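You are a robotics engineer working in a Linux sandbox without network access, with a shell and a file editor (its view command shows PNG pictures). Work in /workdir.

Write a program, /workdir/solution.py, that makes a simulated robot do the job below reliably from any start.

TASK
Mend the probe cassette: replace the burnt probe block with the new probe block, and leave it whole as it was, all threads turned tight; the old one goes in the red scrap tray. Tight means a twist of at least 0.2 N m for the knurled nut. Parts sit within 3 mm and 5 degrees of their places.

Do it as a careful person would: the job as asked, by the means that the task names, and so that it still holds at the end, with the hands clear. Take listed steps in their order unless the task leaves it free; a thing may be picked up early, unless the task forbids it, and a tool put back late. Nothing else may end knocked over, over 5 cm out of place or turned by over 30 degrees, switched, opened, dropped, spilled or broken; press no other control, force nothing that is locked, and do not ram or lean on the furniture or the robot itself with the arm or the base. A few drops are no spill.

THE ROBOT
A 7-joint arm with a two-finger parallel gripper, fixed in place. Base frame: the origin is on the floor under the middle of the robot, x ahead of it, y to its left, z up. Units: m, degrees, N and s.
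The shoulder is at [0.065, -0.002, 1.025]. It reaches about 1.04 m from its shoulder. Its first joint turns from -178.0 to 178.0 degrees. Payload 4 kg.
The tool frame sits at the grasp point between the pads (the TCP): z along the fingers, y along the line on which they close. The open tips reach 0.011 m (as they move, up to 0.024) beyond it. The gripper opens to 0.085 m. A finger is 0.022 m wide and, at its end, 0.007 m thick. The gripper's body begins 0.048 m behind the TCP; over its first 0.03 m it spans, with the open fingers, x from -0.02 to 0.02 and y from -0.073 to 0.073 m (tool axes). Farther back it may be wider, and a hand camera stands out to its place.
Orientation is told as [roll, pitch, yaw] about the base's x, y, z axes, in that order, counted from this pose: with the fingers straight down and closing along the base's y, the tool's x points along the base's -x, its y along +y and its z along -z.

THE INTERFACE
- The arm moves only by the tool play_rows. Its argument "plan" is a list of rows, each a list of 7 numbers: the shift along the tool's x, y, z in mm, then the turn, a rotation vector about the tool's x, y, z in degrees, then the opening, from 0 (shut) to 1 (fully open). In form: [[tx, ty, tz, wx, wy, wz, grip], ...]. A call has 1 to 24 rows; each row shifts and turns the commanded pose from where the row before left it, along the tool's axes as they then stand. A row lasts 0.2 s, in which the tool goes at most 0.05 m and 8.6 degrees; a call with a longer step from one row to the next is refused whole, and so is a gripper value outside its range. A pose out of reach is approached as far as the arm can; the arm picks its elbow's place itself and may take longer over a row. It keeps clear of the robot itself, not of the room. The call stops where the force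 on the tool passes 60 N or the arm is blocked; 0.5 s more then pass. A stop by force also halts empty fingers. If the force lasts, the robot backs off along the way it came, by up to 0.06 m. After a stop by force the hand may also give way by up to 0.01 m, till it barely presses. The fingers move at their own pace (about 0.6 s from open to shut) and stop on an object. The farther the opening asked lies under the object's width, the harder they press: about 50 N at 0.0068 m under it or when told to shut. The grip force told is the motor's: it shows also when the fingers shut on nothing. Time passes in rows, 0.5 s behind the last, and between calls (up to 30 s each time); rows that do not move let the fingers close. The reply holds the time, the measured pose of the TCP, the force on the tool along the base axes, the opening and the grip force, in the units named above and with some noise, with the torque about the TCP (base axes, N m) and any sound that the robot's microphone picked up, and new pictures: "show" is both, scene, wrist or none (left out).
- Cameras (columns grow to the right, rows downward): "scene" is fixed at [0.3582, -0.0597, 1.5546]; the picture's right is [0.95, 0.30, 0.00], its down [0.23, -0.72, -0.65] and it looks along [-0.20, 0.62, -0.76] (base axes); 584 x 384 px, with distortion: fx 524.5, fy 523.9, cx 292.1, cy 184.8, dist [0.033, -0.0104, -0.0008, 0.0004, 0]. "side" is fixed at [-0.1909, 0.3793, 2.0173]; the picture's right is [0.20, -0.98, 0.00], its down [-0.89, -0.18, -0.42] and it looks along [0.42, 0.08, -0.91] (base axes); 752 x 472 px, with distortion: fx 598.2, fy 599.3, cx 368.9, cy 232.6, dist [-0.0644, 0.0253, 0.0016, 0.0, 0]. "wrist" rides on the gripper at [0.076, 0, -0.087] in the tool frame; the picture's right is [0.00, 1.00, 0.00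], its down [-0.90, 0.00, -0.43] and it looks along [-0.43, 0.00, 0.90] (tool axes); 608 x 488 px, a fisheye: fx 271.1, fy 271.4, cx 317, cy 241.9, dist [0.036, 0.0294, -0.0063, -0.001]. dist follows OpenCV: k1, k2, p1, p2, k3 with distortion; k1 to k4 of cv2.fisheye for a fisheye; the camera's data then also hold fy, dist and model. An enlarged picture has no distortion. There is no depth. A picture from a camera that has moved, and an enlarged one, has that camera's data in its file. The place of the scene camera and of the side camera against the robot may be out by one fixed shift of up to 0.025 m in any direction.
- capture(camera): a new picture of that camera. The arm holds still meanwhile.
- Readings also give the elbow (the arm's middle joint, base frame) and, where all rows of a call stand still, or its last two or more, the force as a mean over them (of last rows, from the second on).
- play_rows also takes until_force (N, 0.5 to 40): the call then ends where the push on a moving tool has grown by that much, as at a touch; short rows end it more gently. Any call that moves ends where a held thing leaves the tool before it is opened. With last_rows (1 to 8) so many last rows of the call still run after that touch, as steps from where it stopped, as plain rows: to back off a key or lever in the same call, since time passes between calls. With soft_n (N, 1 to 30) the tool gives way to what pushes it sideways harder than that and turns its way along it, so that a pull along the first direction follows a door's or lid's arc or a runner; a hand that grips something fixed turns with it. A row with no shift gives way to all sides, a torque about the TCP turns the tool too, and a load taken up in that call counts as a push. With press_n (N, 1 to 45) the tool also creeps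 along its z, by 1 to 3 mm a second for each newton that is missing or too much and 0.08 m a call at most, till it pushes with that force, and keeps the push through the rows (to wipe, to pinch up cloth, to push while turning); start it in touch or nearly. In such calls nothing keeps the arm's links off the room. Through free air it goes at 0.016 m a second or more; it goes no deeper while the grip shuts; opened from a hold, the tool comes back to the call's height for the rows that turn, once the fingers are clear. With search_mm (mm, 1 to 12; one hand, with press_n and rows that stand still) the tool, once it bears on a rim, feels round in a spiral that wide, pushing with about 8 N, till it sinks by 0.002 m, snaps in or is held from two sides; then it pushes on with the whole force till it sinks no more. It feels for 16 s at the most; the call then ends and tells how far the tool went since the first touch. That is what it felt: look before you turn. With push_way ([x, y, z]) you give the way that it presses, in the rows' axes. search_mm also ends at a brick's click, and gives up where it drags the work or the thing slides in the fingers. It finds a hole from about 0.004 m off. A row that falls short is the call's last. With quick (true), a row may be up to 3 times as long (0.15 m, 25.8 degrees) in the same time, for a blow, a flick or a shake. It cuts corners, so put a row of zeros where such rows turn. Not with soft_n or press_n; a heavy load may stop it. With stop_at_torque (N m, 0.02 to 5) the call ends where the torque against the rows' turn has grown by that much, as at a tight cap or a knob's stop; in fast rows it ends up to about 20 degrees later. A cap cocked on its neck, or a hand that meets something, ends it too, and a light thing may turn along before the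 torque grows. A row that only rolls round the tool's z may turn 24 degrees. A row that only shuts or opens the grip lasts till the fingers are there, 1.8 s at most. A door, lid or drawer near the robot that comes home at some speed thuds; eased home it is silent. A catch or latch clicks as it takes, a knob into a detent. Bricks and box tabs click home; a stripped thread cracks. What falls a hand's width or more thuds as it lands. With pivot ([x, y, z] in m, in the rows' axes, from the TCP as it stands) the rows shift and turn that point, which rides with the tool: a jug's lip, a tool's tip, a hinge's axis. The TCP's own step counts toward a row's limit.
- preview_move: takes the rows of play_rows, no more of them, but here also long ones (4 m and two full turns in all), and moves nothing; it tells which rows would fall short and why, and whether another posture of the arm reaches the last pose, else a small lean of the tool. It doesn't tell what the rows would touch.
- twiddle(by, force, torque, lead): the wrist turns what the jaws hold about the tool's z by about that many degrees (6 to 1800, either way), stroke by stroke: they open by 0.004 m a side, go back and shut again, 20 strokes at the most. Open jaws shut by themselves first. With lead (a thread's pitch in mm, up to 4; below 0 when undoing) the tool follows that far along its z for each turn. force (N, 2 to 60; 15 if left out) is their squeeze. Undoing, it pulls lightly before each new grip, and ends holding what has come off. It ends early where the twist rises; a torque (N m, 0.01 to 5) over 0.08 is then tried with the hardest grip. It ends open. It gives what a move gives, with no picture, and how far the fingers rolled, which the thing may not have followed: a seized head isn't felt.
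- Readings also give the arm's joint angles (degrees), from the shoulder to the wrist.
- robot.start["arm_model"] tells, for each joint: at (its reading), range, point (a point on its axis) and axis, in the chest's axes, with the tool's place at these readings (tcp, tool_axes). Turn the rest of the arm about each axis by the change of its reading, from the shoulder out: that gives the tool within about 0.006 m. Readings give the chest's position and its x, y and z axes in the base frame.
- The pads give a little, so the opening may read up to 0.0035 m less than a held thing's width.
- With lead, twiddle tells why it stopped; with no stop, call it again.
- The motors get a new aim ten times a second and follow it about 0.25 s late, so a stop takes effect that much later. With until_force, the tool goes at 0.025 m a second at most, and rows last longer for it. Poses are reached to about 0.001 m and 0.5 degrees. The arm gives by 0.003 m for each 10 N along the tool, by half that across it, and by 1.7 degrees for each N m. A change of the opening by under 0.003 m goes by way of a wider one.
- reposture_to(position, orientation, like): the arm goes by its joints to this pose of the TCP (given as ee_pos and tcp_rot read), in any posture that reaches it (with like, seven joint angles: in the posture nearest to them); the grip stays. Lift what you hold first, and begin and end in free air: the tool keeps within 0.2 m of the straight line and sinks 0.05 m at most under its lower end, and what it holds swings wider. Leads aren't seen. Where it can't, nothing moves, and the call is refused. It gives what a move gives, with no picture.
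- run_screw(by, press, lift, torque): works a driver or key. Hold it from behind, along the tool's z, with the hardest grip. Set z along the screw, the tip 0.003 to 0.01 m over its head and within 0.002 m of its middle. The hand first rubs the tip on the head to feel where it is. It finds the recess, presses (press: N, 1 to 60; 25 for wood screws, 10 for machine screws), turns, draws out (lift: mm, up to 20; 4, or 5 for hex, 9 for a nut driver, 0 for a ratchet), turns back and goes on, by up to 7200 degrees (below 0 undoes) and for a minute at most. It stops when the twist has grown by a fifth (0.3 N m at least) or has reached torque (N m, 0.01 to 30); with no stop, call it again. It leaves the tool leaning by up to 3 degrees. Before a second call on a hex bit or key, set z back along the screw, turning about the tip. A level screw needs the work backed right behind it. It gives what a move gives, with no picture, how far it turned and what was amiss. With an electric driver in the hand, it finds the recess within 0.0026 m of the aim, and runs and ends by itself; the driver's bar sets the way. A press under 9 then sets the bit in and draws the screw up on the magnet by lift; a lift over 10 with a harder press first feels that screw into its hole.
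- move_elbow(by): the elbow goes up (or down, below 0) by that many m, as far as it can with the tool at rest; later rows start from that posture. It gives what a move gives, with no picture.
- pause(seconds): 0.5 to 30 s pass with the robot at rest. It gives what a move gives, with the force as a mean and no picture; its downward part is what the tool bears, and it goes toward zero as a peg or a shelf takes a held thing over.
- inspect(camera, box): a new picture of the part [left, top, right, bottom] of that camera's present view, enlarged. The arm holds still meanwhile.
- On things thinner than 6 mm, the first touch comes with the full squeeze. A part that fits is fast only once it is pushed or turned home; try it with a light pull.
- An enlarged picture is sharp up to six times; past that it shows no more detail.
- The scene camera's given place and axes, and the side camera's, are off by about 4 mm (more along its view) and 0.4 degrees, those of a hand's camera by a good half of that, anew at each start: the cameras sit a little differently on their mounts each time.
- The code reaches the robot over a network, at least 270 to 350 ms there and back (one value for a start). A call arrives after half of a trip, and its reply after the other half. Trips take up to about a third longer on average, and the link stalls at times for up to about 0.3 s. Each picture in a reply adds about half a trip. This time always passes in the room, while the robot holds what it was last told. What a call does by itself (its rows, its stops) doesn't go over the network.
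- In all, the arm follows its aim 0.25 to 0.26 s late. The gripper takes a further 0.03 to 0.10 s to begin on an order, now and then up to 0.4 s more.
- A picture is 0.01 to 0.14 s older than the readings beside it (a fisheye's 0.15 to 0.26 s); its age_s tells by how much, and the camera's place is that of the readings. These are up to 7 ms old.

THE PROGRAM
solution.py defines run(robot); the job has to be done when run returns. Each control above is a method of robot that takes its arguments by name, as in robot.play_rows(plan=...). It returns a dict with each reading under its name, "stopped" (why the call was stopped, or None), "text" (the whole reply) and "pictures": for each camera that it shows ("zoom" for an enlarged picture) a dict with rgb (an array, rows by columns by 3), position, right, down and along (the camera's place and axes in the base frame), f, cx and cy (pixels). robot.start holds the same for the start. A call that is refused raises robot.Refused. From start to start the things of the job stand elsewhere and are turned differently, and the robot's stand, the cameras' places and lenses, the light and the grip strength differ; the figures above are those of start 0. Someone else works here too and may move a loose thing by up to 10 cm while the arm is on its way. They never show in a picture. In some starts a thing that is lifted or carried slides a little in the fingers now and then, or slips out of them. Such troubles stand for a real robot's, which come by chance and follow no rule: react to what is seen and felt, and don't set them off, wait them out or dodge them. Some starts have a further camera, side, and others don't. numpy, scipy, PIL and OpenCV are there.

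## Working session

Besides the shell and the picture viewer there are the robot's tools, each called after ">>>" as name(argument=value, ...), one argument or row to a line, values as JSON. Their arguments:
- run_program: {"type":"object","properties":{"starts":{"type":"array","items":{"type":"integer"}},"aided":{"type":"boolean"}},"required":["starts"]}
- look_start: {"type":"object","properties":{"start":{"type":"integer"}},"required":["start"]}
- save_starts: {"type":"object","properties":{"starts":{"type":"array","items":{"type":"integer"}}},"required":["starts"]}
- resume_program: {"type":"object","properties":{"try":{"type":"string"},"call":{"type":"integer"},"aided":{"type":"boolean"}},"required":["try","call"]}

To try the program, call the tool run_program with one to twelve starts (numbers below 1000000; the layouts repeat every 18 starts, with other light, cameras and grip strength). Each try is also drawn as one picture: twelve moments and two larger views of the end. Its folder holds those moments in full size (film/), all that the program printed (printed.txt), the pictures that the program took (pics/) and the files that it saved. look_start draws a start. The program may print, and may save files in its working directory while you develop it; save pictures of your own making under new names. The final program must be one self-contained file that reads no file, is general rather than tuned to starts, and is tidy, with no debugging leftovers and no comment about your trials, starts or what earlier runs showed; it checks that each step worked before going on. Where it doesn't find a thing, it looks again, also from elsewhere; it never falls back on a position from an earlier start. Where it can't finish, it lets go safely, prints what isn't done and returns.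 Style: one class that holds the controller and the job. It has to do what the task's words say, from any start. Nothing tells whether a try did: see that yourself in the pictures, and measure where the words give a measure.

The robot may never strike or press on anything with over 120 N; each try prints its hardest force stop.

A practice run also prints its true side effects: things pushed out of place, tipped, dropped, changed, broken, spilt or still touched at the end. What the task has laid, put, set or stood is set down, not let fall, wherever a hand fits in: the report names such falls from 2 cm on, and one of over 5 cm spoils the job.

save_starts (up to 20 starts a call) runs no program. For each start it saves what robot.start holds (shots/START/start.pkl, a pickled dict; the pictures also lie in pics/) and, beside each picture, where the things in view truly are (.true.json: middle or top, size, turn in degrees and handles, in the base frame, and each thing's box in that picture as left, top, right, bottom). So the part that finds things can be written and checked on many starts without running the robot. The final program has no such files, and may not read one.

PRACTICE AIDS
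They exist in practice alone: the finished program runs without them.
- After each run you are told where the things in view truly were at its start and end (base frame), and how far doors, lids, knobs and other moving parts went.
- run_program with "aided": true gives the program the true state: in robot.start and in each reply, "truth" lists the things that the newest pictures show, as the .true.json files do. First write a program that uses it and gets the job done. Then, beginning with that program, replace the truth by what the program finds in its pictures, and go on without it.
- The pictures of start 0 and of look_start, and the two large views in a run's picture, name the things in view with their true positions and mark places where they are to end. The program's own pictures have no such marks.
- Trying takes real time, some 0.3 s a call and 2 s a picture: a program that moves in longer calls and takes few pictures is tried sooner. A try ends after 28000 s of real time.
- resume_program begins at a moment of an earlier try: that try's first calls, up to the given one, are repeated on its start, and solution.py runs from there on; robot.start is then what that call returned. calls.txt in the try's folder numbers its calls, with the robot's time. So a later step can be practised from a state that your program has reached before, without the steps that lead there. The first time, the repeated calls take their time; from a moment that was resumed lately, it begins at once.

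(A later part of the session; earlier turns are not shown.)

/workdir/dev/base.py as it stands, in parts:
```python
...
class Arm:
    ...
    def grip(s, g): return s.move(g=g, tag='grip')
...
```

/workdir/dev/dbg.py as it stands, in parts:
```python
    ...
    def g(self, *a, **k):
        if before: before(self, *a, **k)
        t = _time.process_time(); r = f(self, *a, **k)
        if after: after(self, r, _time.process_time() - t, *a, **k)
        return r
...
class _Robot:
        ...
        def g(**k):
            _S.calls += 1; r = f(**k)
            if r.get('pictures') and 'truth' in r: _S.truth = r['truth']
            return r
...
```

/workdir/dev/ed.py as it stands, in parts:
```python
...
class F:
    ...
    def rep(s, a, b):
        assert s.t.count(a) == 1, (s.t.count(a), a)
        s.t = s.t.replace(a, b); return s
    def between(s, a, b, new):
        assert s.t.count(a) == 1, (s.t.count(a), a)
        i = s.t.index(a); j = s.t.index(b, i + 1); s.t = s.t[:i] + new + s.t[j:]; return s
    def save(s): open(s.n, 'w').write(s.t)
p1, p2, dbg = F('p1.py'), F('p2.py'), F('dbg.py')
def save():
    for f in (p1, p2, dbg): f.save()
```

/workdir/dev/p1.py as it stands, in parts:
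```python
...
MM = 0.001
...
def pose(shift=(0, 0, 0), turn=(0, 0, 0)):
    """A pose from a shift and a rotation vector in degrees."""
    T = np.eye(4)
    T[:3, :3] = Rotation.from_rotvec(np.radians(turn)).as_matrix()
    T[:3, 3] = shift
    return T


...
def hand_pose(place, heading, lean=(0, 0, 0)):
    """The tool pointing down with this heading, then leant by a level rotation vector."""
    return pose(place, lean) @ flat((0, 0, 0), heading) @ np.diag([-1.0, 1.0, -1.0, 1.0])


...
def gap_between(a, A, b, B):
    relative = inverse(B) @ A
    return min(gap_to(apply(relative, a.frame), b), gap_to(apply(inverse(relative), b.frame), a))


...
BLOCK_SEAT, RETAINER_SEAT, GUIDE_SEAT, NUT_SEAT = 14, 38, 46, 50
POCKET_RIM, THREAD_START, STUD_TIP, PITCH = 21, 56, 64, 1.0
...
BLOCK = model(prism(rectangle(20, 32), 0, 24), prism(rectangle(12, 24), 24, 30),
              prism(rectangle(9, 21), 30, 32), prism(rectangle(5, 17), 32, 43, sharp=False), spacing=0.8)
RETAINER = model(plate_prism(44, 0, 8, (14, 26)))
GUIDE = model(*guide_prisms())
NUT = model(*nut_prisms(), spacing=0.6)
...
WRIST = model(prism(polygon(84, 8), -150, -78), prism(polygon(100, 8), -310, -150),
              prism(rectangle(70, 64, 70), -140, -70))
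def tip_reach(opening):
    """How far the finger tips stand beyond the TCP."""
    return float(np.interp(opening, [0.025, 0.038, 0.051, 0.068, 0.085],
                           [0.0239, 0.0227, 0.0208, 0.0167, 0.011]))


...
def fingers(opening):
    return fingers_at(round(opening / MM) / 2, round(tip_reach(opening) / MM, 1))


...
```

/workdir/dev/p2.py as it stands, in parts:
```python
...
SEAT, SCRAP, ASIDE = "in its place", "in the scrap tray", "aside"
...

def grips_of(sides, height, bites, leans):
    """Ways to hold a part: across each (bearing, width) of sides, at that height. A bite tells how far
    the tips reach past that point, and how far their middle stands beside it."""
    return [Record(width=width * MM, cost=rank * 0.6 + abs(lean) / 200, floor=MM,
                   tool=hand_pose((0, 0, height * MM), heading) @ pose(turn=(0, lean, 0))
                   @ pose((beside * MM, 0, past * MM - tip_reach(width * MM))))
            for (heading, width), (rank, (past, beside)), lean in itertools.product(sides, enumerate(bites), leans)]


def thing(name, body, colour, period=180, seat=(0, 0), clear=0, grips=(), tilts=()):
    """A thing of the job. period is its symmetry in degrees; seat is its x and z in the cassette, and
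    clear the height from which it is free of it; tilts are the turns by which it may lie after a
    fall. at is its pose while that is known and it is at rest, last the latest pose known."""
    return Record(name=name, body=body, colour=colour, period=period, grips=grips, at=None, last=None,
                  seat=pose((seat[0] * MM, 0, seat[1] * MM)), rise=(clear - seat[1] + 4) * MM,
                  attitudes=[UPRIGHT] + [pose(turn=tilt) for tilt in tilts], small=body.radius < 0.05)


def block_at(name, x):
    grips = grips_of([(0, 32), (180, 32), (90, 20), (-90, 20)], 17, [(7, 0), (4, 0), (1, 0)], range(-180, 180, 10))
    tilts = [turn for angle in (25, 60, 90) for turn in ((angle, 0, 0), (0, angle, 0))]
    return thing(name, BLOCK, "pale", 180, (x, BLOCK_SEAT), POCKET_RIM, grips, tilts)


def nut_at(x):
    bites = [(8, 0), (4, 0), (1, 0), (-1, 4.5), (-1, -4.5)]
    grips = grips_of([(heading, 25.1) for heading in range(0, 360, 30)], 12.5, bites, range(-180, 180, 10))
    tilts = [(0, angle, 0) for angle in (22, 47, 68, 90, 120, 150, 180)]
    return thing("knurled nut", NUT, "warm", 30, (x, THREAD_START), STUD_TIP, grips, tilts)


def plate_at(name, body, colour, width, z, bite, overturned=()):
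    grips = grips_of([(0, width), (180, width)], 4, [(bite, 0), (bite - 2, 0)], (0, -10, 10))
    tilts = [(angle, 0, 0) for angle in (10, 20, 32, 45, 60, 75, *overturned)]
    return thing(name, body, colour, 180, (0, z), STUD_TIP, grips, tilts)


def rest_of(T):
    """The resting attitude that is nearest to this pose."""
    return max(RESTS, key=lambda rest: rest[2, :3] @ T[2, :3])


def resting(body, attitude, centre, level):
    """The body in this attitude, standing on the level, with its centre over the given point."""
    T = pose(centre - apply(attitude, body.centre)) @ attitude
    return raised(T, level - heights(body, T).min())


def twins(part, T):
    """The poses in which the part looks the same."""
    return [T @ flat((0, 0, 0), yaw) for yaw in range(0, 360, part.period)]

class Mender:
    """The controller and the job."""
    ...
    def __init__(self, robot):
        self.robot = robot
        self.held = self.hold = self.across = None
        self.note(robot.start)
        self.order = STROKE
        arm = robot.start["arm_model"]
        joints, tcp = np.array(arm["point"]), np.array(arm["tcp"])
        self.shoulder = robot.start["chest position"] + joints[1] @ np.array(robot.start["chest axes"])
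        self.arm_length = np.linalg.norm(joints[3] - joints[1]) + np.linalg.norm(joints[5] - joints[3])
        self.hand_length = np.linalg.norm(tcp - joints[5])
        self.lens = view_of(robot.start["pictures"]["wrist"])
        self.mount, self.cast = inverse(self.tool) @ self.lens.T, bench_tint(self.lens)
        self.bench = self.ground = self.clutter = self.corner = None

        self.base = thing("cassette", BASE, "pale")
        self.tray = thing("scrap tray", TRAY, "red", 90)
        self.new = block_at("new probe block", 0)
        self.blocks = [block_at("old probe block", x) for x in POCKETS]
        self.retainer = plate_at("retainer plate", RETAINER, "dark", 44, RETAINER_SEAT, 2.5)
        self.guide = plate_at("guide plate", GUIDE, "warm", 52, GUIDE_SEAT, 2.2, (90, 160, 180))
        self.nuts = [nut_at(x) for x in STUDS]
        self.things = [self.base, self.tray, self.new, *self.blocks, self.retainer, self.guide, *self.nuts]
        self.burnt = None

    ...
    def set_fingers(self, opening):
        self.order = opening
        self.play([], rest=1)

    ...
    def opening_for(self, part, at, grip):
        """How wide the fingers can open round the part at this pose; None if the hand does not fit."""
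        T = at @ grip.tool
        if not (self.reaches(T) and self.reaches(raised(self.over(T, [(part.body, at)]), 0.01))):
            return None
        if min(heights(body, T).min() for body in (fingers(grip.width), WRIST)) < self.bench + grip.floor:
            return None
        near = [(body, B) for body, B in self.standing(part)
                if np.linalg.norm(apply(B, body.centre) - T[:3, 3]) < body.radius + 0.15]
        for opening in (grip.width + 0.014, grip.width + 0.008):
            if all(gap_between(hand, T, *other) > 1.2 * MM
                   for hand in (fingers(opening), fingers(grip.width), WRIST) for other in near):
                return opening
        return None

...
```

```bash
cd /workdir/dev; sed -n 720,964p p2.py; cat dbg.py x_slip.py build.sh sum.sh t_grip.py
```

```text
        if part.at is None:
            return False
        if where == SCRAP:
            return self.in_tray(part, part.at) and heights(part.body, part.at).min() < self.bench + (TRAY_FLOOR + 4) * MM
        if tilt_of(part.at) > 5:
            return False
        if where == ASIDE:
            return part.at[2, 3] < self.bench + 2 * MM and gap_between(part.body, part.at, BASE, self.base.at) > 0.01
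        if part.body is NUT:
            return self.on_stud(part) > 0
        return any(close(T, self.base.at @ part.seat, 2.5 * MM, 4) for T in twins(part, part.at))

    # ------------------------------------------------------------ handling

    def bring(self, part, where):
        """Takes the part there, however often it has to be found or gripped anew."""
        for _ in range(20):
            if part.at is None:
                self.seek(part)
            if where == SCRAP and self.tray.at is None:
                self.seek(self.tray)
            if self.lies(part, where):
                return
            plan = self.choose_grip(part, where)
            if not plan:
                self.drag(part)
            elif self.pick(part, *plan):
                self.put(part, where)
        raise RuntimeError(f"the {part.name} does not get {where}")

    def above(self, part, at, T, margin):
        """The tool pose drawn back, square to the line of the fingers, till they clear the part's top."""
        up = UP - T[:3, 1] * T[2, 1]
        lift = heights(part.body, at).max() + margin - heights(fingers(self.NUT_WIDTH), T).min()
        return pose(up / up[2] * lift) @ T

    def enclose(self, part, T, opening):
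        """Lowers the open fingers round the part. Tells whether nothing was in the way."""
        self.order = opening
        ready = self.above(part, part.at, T, 4 * MM)
        self.move(ready, rest=1)
        self.align(ready, 0.6 * MM)
        if not self.shift(T[:3, 3] - self.tool[:3, 3], 3 * MM, until_force=4) and self.tool[2, 3] > T[2, 3] + 2 * MM:
            self.move(ready)
            return False
        self.align(T, 0.5 * MM)
        return True

    def drag(self, part):
        """Presses the shut fingers lightly on a part that lies hemmed in, and draws it into the open."""
        T, way = self.choose_drag(part)
        ready = self.above(part, part.at, T, 4 * MM)
        self.go(self.over(ready))
        self.set_fingers(0)
        if self.move(ready, rest=1) and not self.lower(self.tool[2, 3] - T[2, 3] + 6 * MM, 2 * MM, 3):
            self.shift(way, 3 * MM, press_n=4)
        self.move(self.over(self.tool))
        part.at, part.last = None, pose(way) @ part.at

    def pick(self, part, grip, opening):
        """Looks at the part from just above, grips it and lifts it. Tells whether it is in the hand."""
        believed = part.at
        self.go(self.over(self.above(part, believed, believed @ grip.tool, 0.025)))
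        self.chart(self.capture())
        if not self.measure(part):
            return False
        at = part.at = min(twins(part, part.at), key=lambda T: apart(T, believed)[1])
        if not close(at, believed, 6 * MM, 16 if self.on_stud(part) else 6):
            return False
        if self.on_stud(part):
            return self.unscrew(part)
        if not self.enclose(part, at @ grip.tool, opening):
            return False
        self.set_fingers(grip.width - 0.01)
        if -3.5 * MM < self.opening - grip.width < 2.5 * MM:
            self.take(part, inverse(self.tool) @ at, grip.tool[:3, 1])
            self.see_load(standing=True)
            height = self.tool[2, 3]
            if self.shift(UP * (part.rise + 4 * MM), 3 * MM, until_force=12) or not self.held:
                return self.held is part
            self.lower(self.tool[2, 3] - height, 2 * MM, 12)
        self.let_go(part, at, opening)
        return False

    def take(self, part, hold, across):
        """Notes that the fingers hold the part, square to its direction across."""
        self.held, self.across, part.at = part, across, None
        self.hold = self.squared(hold)

    def squared(self, hold):
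        turn = np.degrees(np.cross(hold[:3, :3] @ self.across, (0, 1, 0)))
        return turned(hold, apply(hold, self.held.body.centre), turn) if np.linalg.norm(turn) < 5 else hold

    def let_go(self, part, at, opening):
        """Opens the fingers, draws them back, and looks how the part lies."""
        self.held, part.at, part.last = None, at, at
        self.set_fingers(opening)
        clear = self.above(part, at, self.tool, 4 * MM)
        self.move(clear)
        self.order = STROKE
        self.move(self.over(self.above(part, at, clear, 0.025)))
        self.measure(part)

    def see_load(self, standing=False):
        """Measures how the held part sits between the fingers, and tells whether that worked. One
        picture is vague in depth, so the plainest account that suits it is taken: the part keeps its
        height while it still stands, and later can only have slid down."""
        part = self.held
        view = part and self.look(apply(self.tool @ self.hold, part.body.centre), part.body.radius + 0.012)
        if not self.held:
            return False
        body, believed, others = part.body, self.tool @ self.hold, self.in_sight(part)
        axes = flat((0, 0, 0), bearing(self.tool[:, 1]) + 90)
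        way, spread = (axes[:3, 0], FLAT) if standing else (-UP, SUNK)
        plain = max((fit_edges(view, body, pose(way * slide * MM) @ believed, others, spread, axes, NARROW)
                     for slide in (0, 1.5, -1.5, 3, -3, 4.5, 6, 7.5, 9, 10.5, 12)), key=lambda fit: fit.support)
        pads = np.array([0, 0, tip_reach(self.opening) - 6 * MM])
        guesses = [self.tool @ pose((0, 0, slide * MM)) @ turned(self.hold, pads, (0, pitch, 0))
                   for slide in (0, -5, 5, 10) for pitch in (0, -3, 3, -7, 7, -12, 12, -18, 18, -27, 27, -38, 38)]
        fit = self.recognise(view, part, guesses, 0.012, HELD, self.tool, tries=8)
        if plain.support > (fit.support - 0.1 if fit else 0.62):
            fit = plain
        if fit:
            self.hold = self.squared(inverse(self.tool) @ fit.at)
        return bool(fit)

    def put(self, part, where):
        """Carries the held part to its goal, or to a place on the bench, and sets it down by feel."""
        self.see_load()
        for attempt in range(10):
            if not self.held:
                return
            kind, goal, opening = self.choose_goal(part, where if attempt < 5 else ASIDE)
            mouth = raised(goal, {SEAT: part.rise, SCRAP: (TRAY_RIM + 6) * MM, ASIDE: 0.01}[kind])
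            before, T = self.hold, mouth @ inverse(self.hold)
            if not (self.carry(raised(T, 4 * MM)) and self.tray_stays(kind) and self.lower(self.tool[2, 3] - T[2, 3], 5 * MM)):
                self.see_load()
                continue
            seen = self.see_load()
            if not self.held or not close(before, self.hold, 3 * MM, 4) or (kind == SEAT and not seen):
                continue
            self.align(mouth @ inverse(self.hold), (0.35 if kind == SEAT else 2) * MM)
            if self.set_down(goal, kind):
                return self.let_go(part, self.tool @ self.hold, opening)
            if self.held:
                self.shift(UP * max(0, mouth[2, 3] - (self.tool @ self.hold)[2, 3]), 3 * MM, until_force=15)
                if kind == ASIDE:
                    self.ground[self.cell_of(apply(goal, part.body.frame))] = -1
        if self.held:
            raise RuntimeError(f"the {part.name} cannot be set down")

    def tray_stays(self, kind):
        """Before something goes into the tray: tells whether the tray still is where it was."""
        if kind != SCRAP:
            return True
        believed = self.tray.at
        if not self.measure(self.tray):
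            self.chart(self.capture())
            return False
        return apart(believed, self.tray.at)[0] < 5 * MM

    def set_down(self, goal, kind):
        """Lowers the held part till it bears. Tells whether it then stands at the goal's height."""
        def short():
            return (self.tool @ self.hold)[2, 3] - goal[2, 3]

        self.lower(short() + 5 * MM, (1.2 if kind == SEAT else 2) * MM)
        if self.held and kind == SEAT and short() > 2 * MM:
            self.play([], rest=4, press_n=5, search_mm=2, push_way=(-self.tool[2, :3]).tolist())
        return bool(self.held) and short() < (2 if kind == SEAT else 4) * MM

    # ------------------------------------------------------------ threads

    def roll(self, angle, opening, lead=0.0, **options):
        """Sets the fingers, then turns them about the tool's axis: clockwise from above for angles
        over zero, following a thread of this lead."""
        count = int(np.ceil(abs(angle) / 24))
        steps = [np.zeros(6)] * (opening != self.order) + [np.array([0, 0, lead / 360, 0, 0, 1]) * angle / max(count, 1)] * count
        self.order = opening
        return self.play(steps, rest=1, **options)

    def over_stud(self, nut, height, way):
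        """Lowers the fingers round a nut at this height on its stud, at two flats and wound back for a
        turn this way. Returns that tool pose; None if something was in the way."""
        nut.at = flat([*(self.base.at @ nut.seat)[:2, 3], self.bench + height * MM], bearing(nut.at[:, 0]))
        grip = min(nut.grips, key=lambda grip: grip.cost)
        start = min((T @ grip.tool for T in twins(nut, nut.at)), key=lambda T: abs(self.twist(T) - way * self.SWING / 2))
        self.go(self.over(self.above(nut, nut.at, start, 0.016)))
        return start if self.enclose(nut, start, self.NUT_OPEN) else None

    def stroke(self, start, way, **options):
        """One stroke on a nut: back to the start with open fingers, grip, turn."""
        self.roll(self.twist(self.tool) - self.twist(start), self.NUT_OPEN)
        self.align(start, 1.2 * MM)
        return self.roll(way * self.SWING, self.NUT_WIDTH - 8 * MM, PITCH, **options)

    def unscrew(self, nut):
        """Undoes a nut till a light pull lifts it off. Tells whether it is in the hand."""
        height, lead = self.on_stud(nut), PITCH * self.SWING / 360
        due = max(1, round((THREAD_START - height) / lead))
        start = self.over_stud(nut, height, -1)
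        if start is None:
            return False
        hold = inverse(start) @ nut.at
        for count in range(due + 6):
            self.stroke(raised(start, min(count, due) * lead * MM), -1)
            if count + 1 >= due and self.opening > self.order + 3 * MM:
                level = self.tool[2, 3]
                self.take(nut, hold, hold[1, :3])
                if self.shift(UP * (nut.rise + 2 * MM), 2 * MM, until_force=6) or not self.held:
                    return self.held is nut
                self.held = None
                self.shift(UP * (level - self.tool[2, 3]))
        self.let_go(nut, self.tool @ hold, self.NUT_OPEN)
        return False

    def screw_down(self, nut):
        """Runs a nut down its stud and tightens it. Tells whether the twist was reached."""
        loose = self.on_stud(nut) > (NUT_SEAT + THREAD_START) / 2
        start = self.over_stud(nut, NUT_SEAT + 1, 1)
        if start is None:
            return False
        if loose:
            self.stroke(start, 1, press_n=3)
        for _ in range(12):
            if not self.stroke(start, 1, stop_at_torque=0.12):
                break
        twist = self.tighten()
        print(f"nut turned to {twist:.2f} N m")
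        self.let_go(nut, flat(nut.at[:3, 3], heading_and_lean(self.tool)[0]), self.NUT_OPEN)
        return twist > self.LEAST_TIGHT

    def tighten(self):
        """Turns the nut on in small steps, with the hardest grip. Returns the twist reached."""
        self.roll(-30 * ((self.SWING / 2 - self.twist(self.tool)) // 30), self.NUT_OPEN)
        twists, most = [0.0, 0.0], 0.0
        while most < self.TIGHT and self.twist(self.tool) > -self.SWING / 2 and len(twists) < 45:
            self.roll(8 if most < 0.15 else 3, 0.0, PITCH)
            twists.append(self.reading["ft_torque"][2])
            most = max(most, float(np.median(twists[-3:])))
        return most


def run(robot):
    Mender(robot).work()


# ======== development only ========
import time as _time, pickle as _pickle, traceback as _tb
np.set_printoptions(suppress=True, linewidth=200, precision=2)
_S = Record(n=0, me=None, truth={}, calls=0)
def _p(T, ref=None):
    if T is None: return 'None'
    return f"[{T[0,3]*1000:.1f} {T[1,3]*1000:.1f} {T[2,3]*1000:.1f}] yaw {bearing(T[:,0]):.1f} tilt {tilt_of(T):.1f}"
def _h(H):
    T = inverse(H); return f"tcp-in-part {T[:3,3]*1000} z {T[:3,2]*57.3} y {T[:3,1]*57.3}"
_print = print
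def _log(*a):
    with open('log.txt', 'a') as f: _print(f"{_S.me.reading['clock'] if _S.me else 0:7.1f} #{_S.calls}", *a, file=f)
def print(*a):
    _log('PRINT', *a)
    if not str(a[0]).startswith(('done', 'nut turned')): _print(*a)
def _overlay(v, items, others, text):
    im = np.ascontiguousarray(v.rgb[..., ::-1].clip(0, 255).astype(np.uint8))
    for body, T in items:
        if T is not None:
            for p in visible_edges(v, body, T, others)[1]: cv2.circle(im, tuple(np.round(p * 16).astype(int)), 14, (255, 0, 255), -1, cv2.LINE_AA, 4)
    cv2.putText(im, text, (4, 18), 0, 0.6, (0, 255, 0), 2)
    _S.n += 1; cv2.imwrite(f'ov_{_S.n:03d}.jpg', im); return _S.n
def _wrap(name, after=None, before=None):
    f = getattr(Mender, name)
    def g(self, *a, **k):
        if before: before(self, *a, **k)
        t = _time.process_time(); r = f(self, *a, **k)
        if after: after(self, r, _time.process_time() - t, *a, **k)
        return r
    setattr(Mender, name, g)
def _play(self, r, t, steps, rest=0, **k):
    d = self.reading
    if d['stopped'] or k or max(map(abs, d['force'])) > 6:
        _log('   play', len(steps), k, 'tcp', np.array(d['ee_pos']) * 1000, 'F', d['force'], 'Tz', d['ft_torque'][2], 'w', d['gripper_width'], d['grip_force'], 'STOP ' + d['stopped'][:150] if d['stopped'] else '', ('sound ' + str(d.get('sound'))) if d.get('sound') else '')
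def _note(self, r, t, reply):
    _S.me = self
    extra = [l for l in reply['text'].split('\n') if any(w in l.lower() for w in ('sound', 'heard', 'thud', 'crack', 'click'))]
    if extra: _log('   SOUND', extra)
def _truth(name, T):
    ts = [t for t in _S.truth if 'centre' in t and t['name'].split()[-2:] == name.split()[-2:] and (name.startswith('old') or t['name'] == name or 'tray' in name)]
    ts.sort(key=lambda t: np.linalg.norm(np.array(t['centre']) - T[:3, 3]))
    return ' '.join(f"{np.array(t['centre'])*1000} {t['yaw']} {t.get('tilt')}" for t in ts[:1])
def _rec(self, r, t, view, part, guesses, reach, *a, **k):
    others = self.in_sight(part); T = r and r.at
    if T is None:
        c = slide_to_edges(view, part.body, guesses, others, reach)
        T = fit_edges(view, part.body, c[0], others, FREE).at if c else guesses[0]
    s = fit_edges(view, part.body, T, others, (.01,) * 6, widths=(1,)).support; c = colour_share(view, colours(view, self.cast)[part.colour], part.body, T, others)
    n = _overlay(view, [(part.body, T)], others, f"{_S.n+1} {part.name} {'ok' if r is not None else 'NO'} {s:.2f} {c:.2f}")
    _log(f"  see ov{n} {part.name} {'ok' if r is not None else 'NO'} s {s:.2f} c {c:.2f} n {len(guesses)} {t:.1f}s", _p(T), 'centre', apply(T, part.body.centre) * 1000, 'TRUE ' + _truth(part.name, T) if _S.truth else '')
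    if SAVE_VIEWS or r is None:
        _pickle.dump(dict(view=Record(**{**vars(view), 'rgb': view.rgb.astype(np.float16)}), name=part.name, guess=guesses[len(guesses) // 2], found=r, opening=self.opening, cast=self.cast, bench=self.bench, things=[(q.name, q.at) for q in self.things], hold=self.hold, held=self.held and self.held.name), open(f'v_{n:03d}.pkl', 'wb'))
def _whole(self, r, t, guess, reach):
    T = guess if r[0] is None else r[0]; s = fit_edges(r[1], WHOLE, T, self.in_sight(), (.01,) * 6, widths=(1,)).support
    _log('  whole ov', _overlay(r[1], [(WHOLE, T)], self.in_sight(), 'whole'), f'{s:.2f}', _p(r[0]))
def _chart(self, r, t, view):
    im = np.uint8(self.ground.astype(int) * 100 + 120); im[self.footprints()] = 60
    cv2.imwrite('chart.png', np.hstack([cv2.resize(im, (488, 488), interpolation=0)[..., None].repeat(3, 2), np.uint8(view.rgb[..., ::-1].clip(0, 255))]))
SAVE_VIEWS = False
_wrap('play', _play); _wrap('note', _note); _wrap('recognise', _rec); _wrap('see_whole', _whole); _wrap('chart', _chart)
_wrap('keep', lambda s, r, t, v, p, f: _log('     kept', _p(p.at), 'centre', apply(p.at, p.body.centre) * 1000))
_wrap('calibrate', lambda s, r, t: _log('CAL cassette', _p(s.base.at), 'mount', (s.mount - CAMERA_MOUNT)[:3, 3] * 1000, turn_of(inverse(CAMERA_MOUNT) @ s.mount)))
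_wrap('examine_cassette', lambda s, r, t: _log('EXAM cassette', _p(s.base.at), s.burnt.seat[0, 3]))
_wrap('choose_grip', lambda s, r, t, p, w: _log('NO GRIP', p.name) if not r else _log(f'GRIP {p.name} -> {w}: w {r[0].width*1000:.0f} open {r[1]*1000:.0f} cost {r[0].cost:.2f} lean {180 - tilt_of(p.at @ r[0].tool):.0f} twist {s.twist(p.at @ r[0].tool):.0f} strain {s.strain(p.at @ r[0].tool):.1f} {t:.1f}s'))
_wrap('choose_goal', lambda s, r, t, p, w: _log(f'GOAL {p.name} {r[0]}', _p(r[1]), 'rel', apply(inverse(s.base.at), r[1][:3, 3])[:2] * 1000, f'lean {180 - tilt_of(r[1] @ inverse(s.hold)):.0f} twist {s.twist(r[1] @ inverse(s.hold)):.0f} strain {s.strain(r[1] @ inverse(s.hold)):.1f} {t:.1f}s'))
_wrap('see_load', lambda s, r, t, **k: s.held and _log('  load', r, _h(s.hold), 'centre', apply(s.tool @ s.hold, s.held.body.centre) * 1000))
_wrap('set_down', lambda s, r, t, goal, kind: _log('  set_down', r, kind, 'off', apply(inverse(goal), (s.tool @ s.hold)[:3, 3]) * 1000))
_wrap('seek', before=lambda s, p: _log('SEEK', p.name))
_wrap('choose_drag', lambda s, r, t, p: _log('DRAG', p.name, r[1] @ s.base.at[:3, :3] * 1000))
_wrap('carry', lambda s, r, t, g: _log('  carry', r, f'{t:.1f}s'))
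_wrap('pick', lambda s, r, t, p, *w: _log('  pick', r, 'width', s.opening, s.reading['grip_force']))
_wrap('stroke', lambda s, r, t, start, way, **k: k or _log('  stroke', (s.tool - start)[:3, 3] * 1000, 'F', s.reading['force'], 'w', s.opening, s.reading['grip_force'], 'J', s.reading['joint angles']))
_wrap('roll', lambda s, r, t, angle, opening, *a, **k: opening == 0 and _log('  tight', angle, s.reading['ft_torque'][2], s.opening, s.reading['grip_force']))
0 and _wrap('align', lambda s, r, t, goal, within=0.35 * MM: (apart(s.tool, goal)[0] > within or apart(s.tool, goal)[1] > 0.6) and _log('   align left', (goal - s.tool)[:3, 3] * 1000, round(apart(s.tool, goal)[1], 2)))
class _Robot:
    def __init__(s, r): s._r = r; s.start = r.start; s.Refused = r.Refused
    def __getattr__(s, n):
        f = getattr(s._r, n)
        def g(**k):
            _S.calls += 1; r = f(**k)
            if r.get('pictures') and 'truth' in r: _S.truth = r['truth']
            return r
        return g
_run = run
def run(robot):
    t = _time.time()
    try: _run(_Robot(robot))
    except Exception: print(_tb.format_exc())
    _log('END real', round(_time.time() - t))

# ======== injected drops (development only) ========
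_rng = np.random.default_rng()
_carry, _count, _P = Mender.carry, {}, 0.4
def _slip_carry(self, goal):
    part = self.held
    if _count.get(id(part), 0) >= 1 or _rng.random() > _P or apart(self.tool, goal)[0] < 0.03:
        return _carry(self, goal)
    _count[id(part)] = _count.get(id(part), 0) + 1
    move = self.move
    def cut(*path, **k):
        del self.move
        poses = self.path(path, 0.015)
        n = _rng.integers(2, len(poses))
        move(*poses[:n], step=0.016)
        at, order = self.tool @ self.hold, self.order
        _log('INJECT', part.name, 'from', np.round(apply(inverse(self.base.at), at[:3, 3]) * 1000), f'{n}/{len(poses)}')
        self.order = self.opening + 0.008
        self.held = None; self.play([], rest=3); self.held = part
        self.order = order
        return move(*poses[n:n + 3], rest=3)
    self.move = cut
    return _carry(self, goal)
Mender.carry = _slip_carry
#!/bin/bash
cd /workdir
if [ "$1" = final ]; then cat dev/p1.py dev/p2.py > solution.py; else cat dev/p1.py dev/p2.py dev/dbg.py $@ > solution.py; fi
python -c "import solution" && wc -l solution.py; rm -rf __pycache__
#!/bin/bash
for d in /workdir/runs/$1_*; do echo "== $(basename $d) $(grep -c 'PRINT done' $d/log.txt) $(tail -1 $d/log.txt)"; grep -E "INJECT|DRAG|slipped|Stopped|could not" $d/log.txt | cut -c1-${2:-130}; done
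from off import *
import os
from multiprocessing import Pool
def one(f):
    d, m, part = setup(f); t = d['true']
    if not t or t['centre'][2] < 0.7: return ''
    c = np.array(t['centre']); wide, zoom = d['shots'][0]
    m.tool = wide.tool
    cache = '/tmp/at_' + f[18:-4].replace('/', '_') + '.npy'
    if not os.path.exists(cache):
        m.look = lambda *a: zoom
        if not m.identify(part, np.array([*c[:2], c[2]]), 0.02): return f + ' not found'
        zoom = d['shots'][1][1]; m.tool = zoom.tool
        if not m.measure(part): return f + ' not measured'
        np.save(cache, part.at)
    part.at = part.last = np.load(cache); m.tool = wide.tool; m.chart(wide)
    s = f"{f[18:-4]:18} {part.name[:8]} tilt {t['tilt']:3}/{tilt_of(part.at):.0f} "
    for step in range(4):
        t0 = time.time(); where = SCRAP if part.body is BLOCK else ASIDE
        try: plan = m.choose_grip(part, where)
        except RuntimeError: plan = None
        if not plan:
            try: T, way = m.choose_drag(part)
            except RuntimeError: return s + '| NO DRAG'
            s += f"| drag {(way @ m.base.at[:3, :3] * 1000)[:2]} {time.time() - t0:.0f}s "
            part.at = pose(way) @ part.at
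            rest = rest_of(part.at); part.at = part.last = resting(part.body, flat((0, 0, 0), bearing((part.at @ inverse(rest))[:, 0])) @ rest, apply(part.at, part.body.centre), m.bench)
            continue
        g, op = plan; T = part.at @ g.tool
        m.held, m.hold, m.opening, part.at = part, inverse(g.tool), g.width, None
        kind, goal, op2 = m.choose_goal(part, where); m.held = None
        s += f"| w{g.width*1000:.0f} c{g.cost:.1f} lean {180 - tilt_of(T):.0f} -> {kind} tilt {tilt_of(goal):.0f} lean {180 - tilt_of(goal @ g.tool):.0f} {time.time() - t0:.0f}s "
        part.at = part.last = goal
        if m.lies(part, where): break
    return s
if __name__ == '__main__':
    fs = sorted(glob.glob('/workdir/runs/016_*/drop_[%s].pkl' % (sys.argv[1] if len(sys.argv) > 1 else '0-4')), key=lambda f: (f[-5], f))
    with Pool(2) as p:
        for s in p.imap(one, fs):
            if s: print(s, flush=True)
```

```bash
cd /workdir/runs; grep -h "pick True" 017_*/log.txt | awk '{print $6}' | awk '{printf "%.1f\n", $1*1000}' | sort -n | uniq -c | tr '\n' ';'; echo; grep -h "STOP" 017_*/log.txt | sed 's/.*STOP //' | cut -c1-60 | sed 's/[0-9.]\+/N/g' | sort | uniq -c | sort -rn | head; grep -B3 -A3 "slipped" 017_start13/log.txt | cut -c1-260 | head -40; ls /workdir/runs | tail -30 | tr '\n' ' '; df -h /workdir | tail -1
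```

```text
      1 19.8;      2 20.0;      1 20.1;      1 24.7;      1 24.8;      2 24.9;      5 25.0;     11 25.1;     11 25.2;     11 25.3;      5 25.4;      1 25.6;      1 25.8;      1 31.7;      2 31.8;      7 31.9;      7 32.0;      7 32.1;      1 43.8;      2 43.9;      9 44.0;      4 44.1;      5 44.2;      2 44.3;      1 51.5;      1 51.7;      1 51.8;      3 51.9;      5 52.0;      9 52.1;      2 52.3;
    109 stopped in row N: the force on the tool changed by as much a
     32 stopped in row N: the force on the tool changed by as much 
     14 stopped in row N: the torque grew by the amount asked; the c
      5 stopped in row N: it sank and bears again, or is held from t
      1 stopped in row N: the held thing left the tool; the commande
      1 stopped in row N: the held thing left the tool; the command
  391.0 #185   load True tcp-in-part [ 0.14 -0.06 22.98] z [  0.3  -0.  -57.3] y [ -0.  -57.3   0. ] centre [486.84 210.16 815.92]
  391.0 #185 GOAL retainer plate aside [607.7 218.3 740.0] yaw 90.0 tilt 0.0 rel [   8.02 -120.  ] lean 0 twist 68 strain 0.3 0.0s
  395.5 #186 INJECT retainer plate from [  2. -80.  14.] 13/22
  399.1 #188 PRINT the retainer plate slipped out of the fingers
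  399.1 #188   carry False 0.0s
  399.1 #188 SEEK retainer plate
  404.9 #193   see ov28 retainer plate ok s 1.00 c 0.94 n 519 1.4s [568.3 212.0 739.8] yaw 89.7 tilt 0.6 centre [568.31 211.98 743.82] TRUE [569. 212. 744.] -90.0 0
--
  579.6 #307   load True tcp-in-part [ 0.42 -0.17 23.2 ] z [  0.3   0.  -57.3] y [  0.  -57.3   0. ] centre [368.45 251.48 772.6 ]
  579.6 #307 GOAL guide plate in its place [487.5 210.2 786.0] yaw 90.0 tilt 0.0 rel [ 0. -0.] lean 0 twist 63 strain 0.3 0.0s
  583.2 #308 INJECT guide plate from [12. 85. 25.] 8/21
  586.8 #310 PRINT the guide plate slipped out of the fingers
  586.8 #310   carry False 0.0s
  586.8 #310 SEEK guide plate
  592.2 #315   see ov49 guide plate ok s 1.00 c 0.76 n 699 2.2s [402.9 222.6 740.5] yaw 89.7 tilt 0.8 centre [402.76 222.56 747.54] TRUE [403. 222. 747.] -90.0 0
--
  852.3 #461   see ov64 knurled nut ok s 0.95 c 0.96 n 52 0.3s [494.8 395.0 755.7] yaw -179.9 tilt 0.9 centre [494.8  395.17 764.71] TRUE [495. 396. 765.] 15.0 0
  852.3 #461   load True tcp-in-part [ 0.12  0.08 29.09] z [ -0.22  -0.13 -57.3 ] y [-28.65  49.62  -0.  ] centre [494.8  395.17 764.71]
  852.3 #461 GOAL knurled nut in its place [487.4 284.2 796.0] yaw -180.0 tilt 0.0 rel [74.  0.] lean 0 twist -4 strain 0.0 0.0s
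  856.4 #462 PRINT the knurled nut slipped out of the fingers
  856.4 #462    play 21 {} tcp [490.7 335.5 803.1] F [1.1, 0.1, 2.4] Tz -0.01 w 0.0144 0.0 STOP stopped in row 12: the held thing left the tool; the commanded pose is now the measured one 
  856.4 #462   carry False 0.0s
  856.4 #462 SEEK knurled nut
015_start16 015_start17 015_start2 015_start4 015_start5 015_start6 016_start0 016_start10 016_start11 016_start12 016_start13 016_start16 016_start3 016_start4 016_start5 016_start7 016_start8 016_start9 017_start0 017_start1 017_start11 017_start13 017_start14 017_start15 017_start17 017_start2 017_start3 017_start6 017_start7 017_start9 /dev/vda        252G  3.9G   78G   5% /
```

```bash
cd /workdir/dev; cp p1.py p1_v17.py; cp p2.py p2_v17.py; cat ed.py; python - <<'E'
from ed import *
p2.between('def grips_of(', 'def thing(', '''def grips_of(sides, spots, bites, leans, cost=0):
    """Ways to hold a part: across each (bearing, width) of sides, at each of the spots. A bite tells
    how far the tips reach past the spot, and how far their middle stands beside it."""
    return [Record(width=width * MM, cost=cost + rank * 0.6 + abs(lean) / 200, floor=MM,
                   tool=hand_pose(np.array(spot) * MM, heading) @ pose(turn=(0, lean, 0))
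                   @ pose((beside * MM, 0, past * MM - tip_reach(width * MM))))
            for (heading, width), spot, (rank, (past, beside)), lean
            in itertools.product(sides, spots, enumerate(bites), leans)]


''')
p2.between('def block_at(', 'def rest_of(', '''def block_at(name, x):
    sides = [(0, 32), (180, 32), (90, 20), (-90, 20)]
    grips = grips_of(sides, [(0, 0, 17)], [(7, 0), (4, 0), (1, 0)], range(-180, 180, 10))
    tilts = [turn for angle in (25, 60, 90) for turn in ((angle, 0, 0), (0, angle, 0))]
    return thing(name, BLOCK, "pale", 180, (x, BLOCK_SEAT), POCKET_RIM, grips, tilts)


def nut_at(x):
    sides = [(heading, 25.1) for heading in range(0, 360, 30)]
    bites = [(8, 0), (4, 0), (1, 0), (-1, 4.5), (-1, -4.5)]
    grips = grips_of(sides, [(0, 0, 12.5)], bites, range(-180, 180, 10))
    tilts = [(0, angle, 0) for angle in (22, 47, 68, 90, 120, 150, 180)]
    return thing("knurled nut", NUT, "warm", 30, (x, THREAD_START), STUD_TIP, grips, tilts)


def retainer_plate():
    """It is held across its width or, where there is no room for that, by a web between its windows."""
    grips = (grips_of([(0, 44), (180, 44)], [(0, 0, 4)], [(2.5, 0), (0.5, 0)], (0, -10, 10))
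             + grips_of([(90, 22), (-90, 22)], [(-18, 0, 4), (18, 0, 4)], [(2, 0), (0.5, 0)], [0], 20))
    tilts = [(angle, 0, 0) for angle in (10, 20, 32, 45, 60, 75)]
    return thing("retainer plate", RETAINER, "dark", 180, (0, RETAINER_SEAT), STUD_TIP, grips, tilts)


def guide_plate():
    """It is held across its width or, where there is no room for that, by one of its rails."""
    rails = list(itertools.product((0, -25, 25), (-23.75, 23.75), [9]))
    grips = (grips_of([(0, 52), (180, 52)], [(0, 0, 4)], [(2.2, 0), (0.2, 0)], (0, -10, 10))
             + grips_of([(0, 4.5), (180, 4.5)], rails, [(2.5, 0)], (0, -10, 10), 20))
    tilts = [(angle, 0, 0) for angle in (10, 20, 32, 45, 60, 75, 90, 160, 180)]
    return thing("guide plate", GUIDE, "warm", 180, (0, GUIDE_SEAT), STUD_TIP, grips, tilts)


''')
p2.between('        self.retainer = plate_at(', '        self.nuts = [', '''        self.retainer, self.guide = retainer_plate(), guide_plate()
''')
p2.rep('''            if all(gap_between(hand, T, *other) > 1.2 * MM
                   for hand in (fingers(opening), fingers(grip.width), WRIST) for other in near):
''','''            pairs = [(fingers(opening), (part.body, at)),
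                     *itertools.product((fingers(opening), fingers(grip.width), WRIST), near)]
            if all(gap_between(hand, T, *other) > 1.2 * MM for hand, other in pairs):
''')
p2.rep("self.set_fingers(grip.width - 0.01)", "self.set_fingers(max(0, grip.width - 0.01))")
save()
E
grep -n "def grips_of" -A12 p2.py | head -30; cat off.py
```

```text
import os
os.chdir('/workdir/dev')
class F:
    def __init__(s, n): s.n = n; s.t = open(n).read()
    def rep(s, a, b):
        assert s.t.count(a) == 1, (s.t.count(a), a)
        s.t = s.t.replace(a, b); return s
    def between(s, a, b, new):
        assert s.t.count(a) == 1, (s.t.count(a), a)
        i = s.t.index(a); j = s.t.index(b, i + 1); s.t = s.t[:i] + new + s.t[j:]; return s
    def save(s): open(s.n, 'w').write(s.t)
p1, p2, dbg = F('p1.py'), F('p2.py'), F('dbg.py')
def save():
    for f in (p1, p2, dbg): f.save()
14:def grips_of(sides, spots, bites, leans, cost=0):
15-    """Ways to hold a part: across each (bearing, width) of sides, at each of the spots. A bite tells
16-    how far the tips reach past the spot, and how far their middle stands beside it."""
17-    return [Record(width=width * MM, cost=cost + rank * 0.6 + abs(lean) / 200, floor=MM,
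18-                   tool=hand_pose(np.array(spot) * MM, heading) @ pose(turn=(0, lean, 0))
19-                   @ pose((beside * MM, 0, past * MM - tip_reach(width * MM))))
20-            for (heading, width), spot, (rank, (past, beside)), lean
21-            in itertools.product(sides, spots, enumerate(bites), leans)]
22-
23-
24-def thing(name, body, colour, period=180, seat=(0, 0), clear=0, grips=(), tilts=()):
25-    """A thing of the job. period is its symmetry in degrees; seat is its x and z in the cassette, and
26-    clear the height from which it is free of it; tilts are the turns by which it may lie after a
import sys, glob, pickle, time, types
sys.path.insert(0, '/workdir/dev')
exec(open('/workdir/dev/p1.py').read() + open('/workdir/dev/p2.py').read())
np.set_printoptions(suppress=True, linewidth=200, precision=1)
class _U(pickle.Unpickler):
    pass
def setup(f):
    d = pickle.load(open(f, 'rb'))
    m = Mender(types.SimpleNamespace(start=d['start']))
    m.cast, m.bench, m.mount, m.ground, m.corner = d['cast'], d['bench'], d['mount'], d['ground'].copy(), d['corner']
    for q, at in zip(m.things, d['things']): q.at = q.last = at
    part = m.things[d['index']]; part.at = None; part.last = d['last']
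    m.opening = 0.085
    for pair in d['shots']:
        for v in pair: v.rgb = v.rgb.astype(np.float32)
    return d, m, part
def overlay(v, items, others=(), text=''):
    im = np.ascontiguousarray(v.rgb[..., ::-1].clip(0, 255).astype(np.uint8))
    for body, T in items:
        if T is not None:
            for p in visible_edges(v, body, T, others)[1]: cv2.circle(im, tuple(np.round(p * 16).astype(int)), 14, (255, 0, 255), -1, cv2.LINE_AA, 4)
    cv2.putText(im, text, (4, 22), 0, 0.7, (0, 255, 0), 2)
    return im
```

```bash
cd /workdir/dev; cat > x_special.py <<'E'

# ======== forced narrow grips (development only) ========
_cg, _forced = Mender.choose_grip, set()
def _special(self, part, where):
    if where == SEAT and not part.small and part.name not in _forced:
        _forced.add(part.name)
        grips = part.grips
        part.grips = [g for g in grips if g.cost >= 20]
        k = np.random.default_rng().integers(0, 3)
        if part.body is GUIDE: part.grips = [g for g in part.grips if abs(abs((g.tool @ pose((0, 0, tip_reach(0) - 0.0025)))[0, 3]) - (0.025 if k else 0)) < 0.003]
        try: return _cg(self, part, where)
        finally: part.grips = grips
    return _cg(self, part, where)
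Mender.choose_grip = _special
E
sed -e 's/_rng.random() > _P/_rng.random() > (0.15 if part.small else 0.7)/' x_slip.py > x_slip2.py
cd /workdir; dev/build.sh dev/x_special.py dev/x_slip2.py; cd dev; OMP_NUM_THREADS=1 timeout 500 python t_grip.py 2>&1 | tail -50
```

```text
1605 solution.py
start10/drop_0     knurled  tilt 180/180 | w25 c2.4 lean 50 -> aside tilt 90 lean 40 0s | w25 c1.5 lean 30 -> aside tilt 0 lean 60 0s 
start11/drop_0     knurled  tilt  17/17 | w25 c0.1 lean 12 -> aside tilt 0 lean 10 0s 
start12/drop_0     knurled  tilt  47/46 | w25 c0.8 lean 8 -> aside tilt 0 lean 40 0s 
start13/drop_0     knurled  tilt  90/90 | w25 c1.5 lean 30 -> aside tilt 0 lean 60 0s 
start3/drop_0      knurled  tilt 180/180 | w25 c2.4 lean 50 -> aside tilt 90 lean 40 0s | w25 c1.5 lean 30 -> aside tilt 0 lean 60 0s 
start4/drop_0      knurled  tilt  47/45 | w25 c0.8 lean 8 -> aside tilt 0 lean 50 0s 
start5/drop_0      knurled  tilt  59/60 | w25 c0.8 lean 20 -> aside tilt 0 lean 40 0s 
start7/drop_0      knurled  tilt 180/180 | w25 c2.4 lean 50 -> aside tilt 90 lean 40 0s | w25 c1.5 lean 30 -> aside tilt 0 lean 60 0s 
start8/drop_0      knurled  tilt  90/90 | w25 c1.5 lean 30 -> aside tilt 0 lean 60 0s 
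start9/drop_0      knurled  tilt 180/180 | w25 c1.5 lean 0 -> aside tilt 180 lean 0 0s | w25 c3.1 lean 40 -> aside tilt 90 lean 50 0s | w25 c1.5 lean 30 -> aside tilt 0 lean 60 0s 
start11/drop_1     knurled  tilt 180/180 | w25 c3.1 lean 40 -> aside tilt 90 lean 50 0s | w25 c1.5 lean 30 -> aside tilt 0 lean 60 0s 
start12/drop_1     knurled  tilt   0/0 | w25 c0.0 lean 0 -> aside tilt 0 lean 0 0s 
start13/drop_1     knurled  tilt  90/90 | w25 c1.5 lean 30 -> aside tilt 0 lean 60 0s 
start3/drop_1      knurled  tilt 180/180 | w25 c1.5 lean 0 -> aside tilt 180 lean 0 0s | w25 c1.5 lean 0 -> aside tilt 180 lean 0 0s | w25 c3.1 lean 40 -> aside tilt 90 lean 50 0s | w25 c1.5 lean 30 -> aside tilt 0 lean 60 0s 
start4/drop_1      knurled  tilt 180/180 | w25 c2.4 lean 50 -> aside tilt 90 lean 40 0s | w25 c1.5 lean 30 -> aside tilt 0 lean 60 0s 
start5/drop_1      knurled  tilt   0/0 | w25 c0.6 lean 0 -> aside tilt 0 lean 0 0s 
start7/drop_1      knurled  tilt 180/180 | w25 c2.4 lean 50 -> aside tilt 90 lean 40 0s | w25 c1.5 lean 30 -> aside tilt 0 lean 60 0s 
start9/drop_1      knurled  tilt   0/0 | w25 c0.6 lean 0 -> aside tilt 0 lean 0 0s 
start11/drop_2     guide pl tilt 180/180 | NO DRAG
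start12/drop_2     guide pl tilt  20/21 | w5 c20.0 lean 21 -> aside tilt 0 lean 0 0s 
start13/drop_2     guide pl tilt  17/17 | w5 c20.0 lean 17 -> aside tilt 0 lean 0 0s 
start3/drop_2      guide pl tilt   0/0 | w5 c20.0 lean 0 -> aside tilt 0 lean 0 0s 
start4/drop_2      guide pl tilt   0/0 | w5 c20.0 lean 0 -> aside tilt 0 lean 0 0s 
start5/drop_2      guide pl tilt   0/0 | w5 c20.0 lean 0 -> aside tilt 0 lean 0 0s 
start7/drop_2      guide pl tilt  16/16 | w5 c20.0 lean 16 -> aside tilt 0 lean 0 0s 
start8/drop_2      guide pl tilt   0/0 | w5 c20.0 lean 0 -> aside tilt 0 lean 0 0s 
start9/drop_2      guide pl tilt  21/21 | w5 c20.0 lean 21 -> aside tilt 0 lean 0 0s 
start11/drop_3     retainer tilt 180/0 | w22 c20.0 lean 0 -> aside tilt 0 lean 0 0s 
start12/drop_3     retainer tilt   2/0 | w44 c0.0 lean 0 -> aside tilt 0 lean 0 0s 
start13/drop_3     retainer tilt  22/22 | w22 c20.0 lean 22 -> aside tilt 0 lean 0 0s 
start3/drop_3      retainer tilt  19/20 | w44 c0.0 lean 20 -> aside tilt 0 lean 0 0s 
start4/drop_3      retainer tilt  15/13 | w44 c0.0 lean 13 -> aside tilt 0 lean 0 0s 
start5/drop_3      retainer tilt  15/15 | w44 c0.0 lean 15 -> aside tilt 0 lean 0 0s 
start7/drop_3      retainer tilt   4/3 | w44 c0.0 lean 3 -> aside tilt 0 lean 0 0s 
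start8/drop_3      retainer tilt   0/0 | w22 c20.0 lean 0 -> aside tilt 0 lean 0 0s 
start9/drop_3      retainer tilt  33/32 | w44 c0.0 lean 32 -> aside tilt 0 lean 0 0s 
start11/drop_4     old prob tilt  90/90 | w32 c1.5 lean 30 -> aside tilt 0 lean 60 0s | w20 c0.0 lean 0 -> in the scrap tray tilt 0 lean 0 0s 
start12/drop_4     old prob tilt  90/90 | w32 c1.8 lean 30 -> aside tilt 90 lean 30 0s | w32 c1.5 lean 30 -> aside tilt 0 lean 60 0s | w32 c0.1 lean 10 -> in the scrap tray tilt 0 lean 10 0s 
start13/drop_4     old prob tilt  90/90 | w20 c0.3 lean 30 -> aside tilt 0 lean 60 0s | w32 c0.0 lean 0 -> in the scrap tray tilt 0 lean 0 0s 
start3/drop_4      old prob tilt  90/90 | NO DRAG
start4/drop_4      old prob tilt  90/90 | w32 c1.5 lean 30 -> aside tilt 0 lean 60 0s | w20 c0.0 lean 0 -> in the scrap tray tilt 0 lean 0 0s 
start5/drop_4      old prob tilt  90/90 | w20 c0.5 lean 0 -> aside tilt 90 lean 0 0s | w20 c0.1 lean 60 -> in the scrap tray tilt 0 lean 30 0s 
start7/drop_4      old prob tilt  66/90 | NO DRAG
start8/drop_4      old prob tilt  90/90 | w32 c1.5 lean 30 -> aside tilt 0 lean 60 0s | w32 c0.0 lean 0 -> in the scrap tray tilt 0 lean 0 0s 
start9/drop_4      old prob tilt  90/90 | w32 c1.5 lean 30 -> aside tilt 90 lean 30 0s | w32 c1.5 lean 30 -> aside tilt 0 lean 60 0s | w32 c0.0 lean 0 -> in the scrap tray tilt 0 lean 0 0s 
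```

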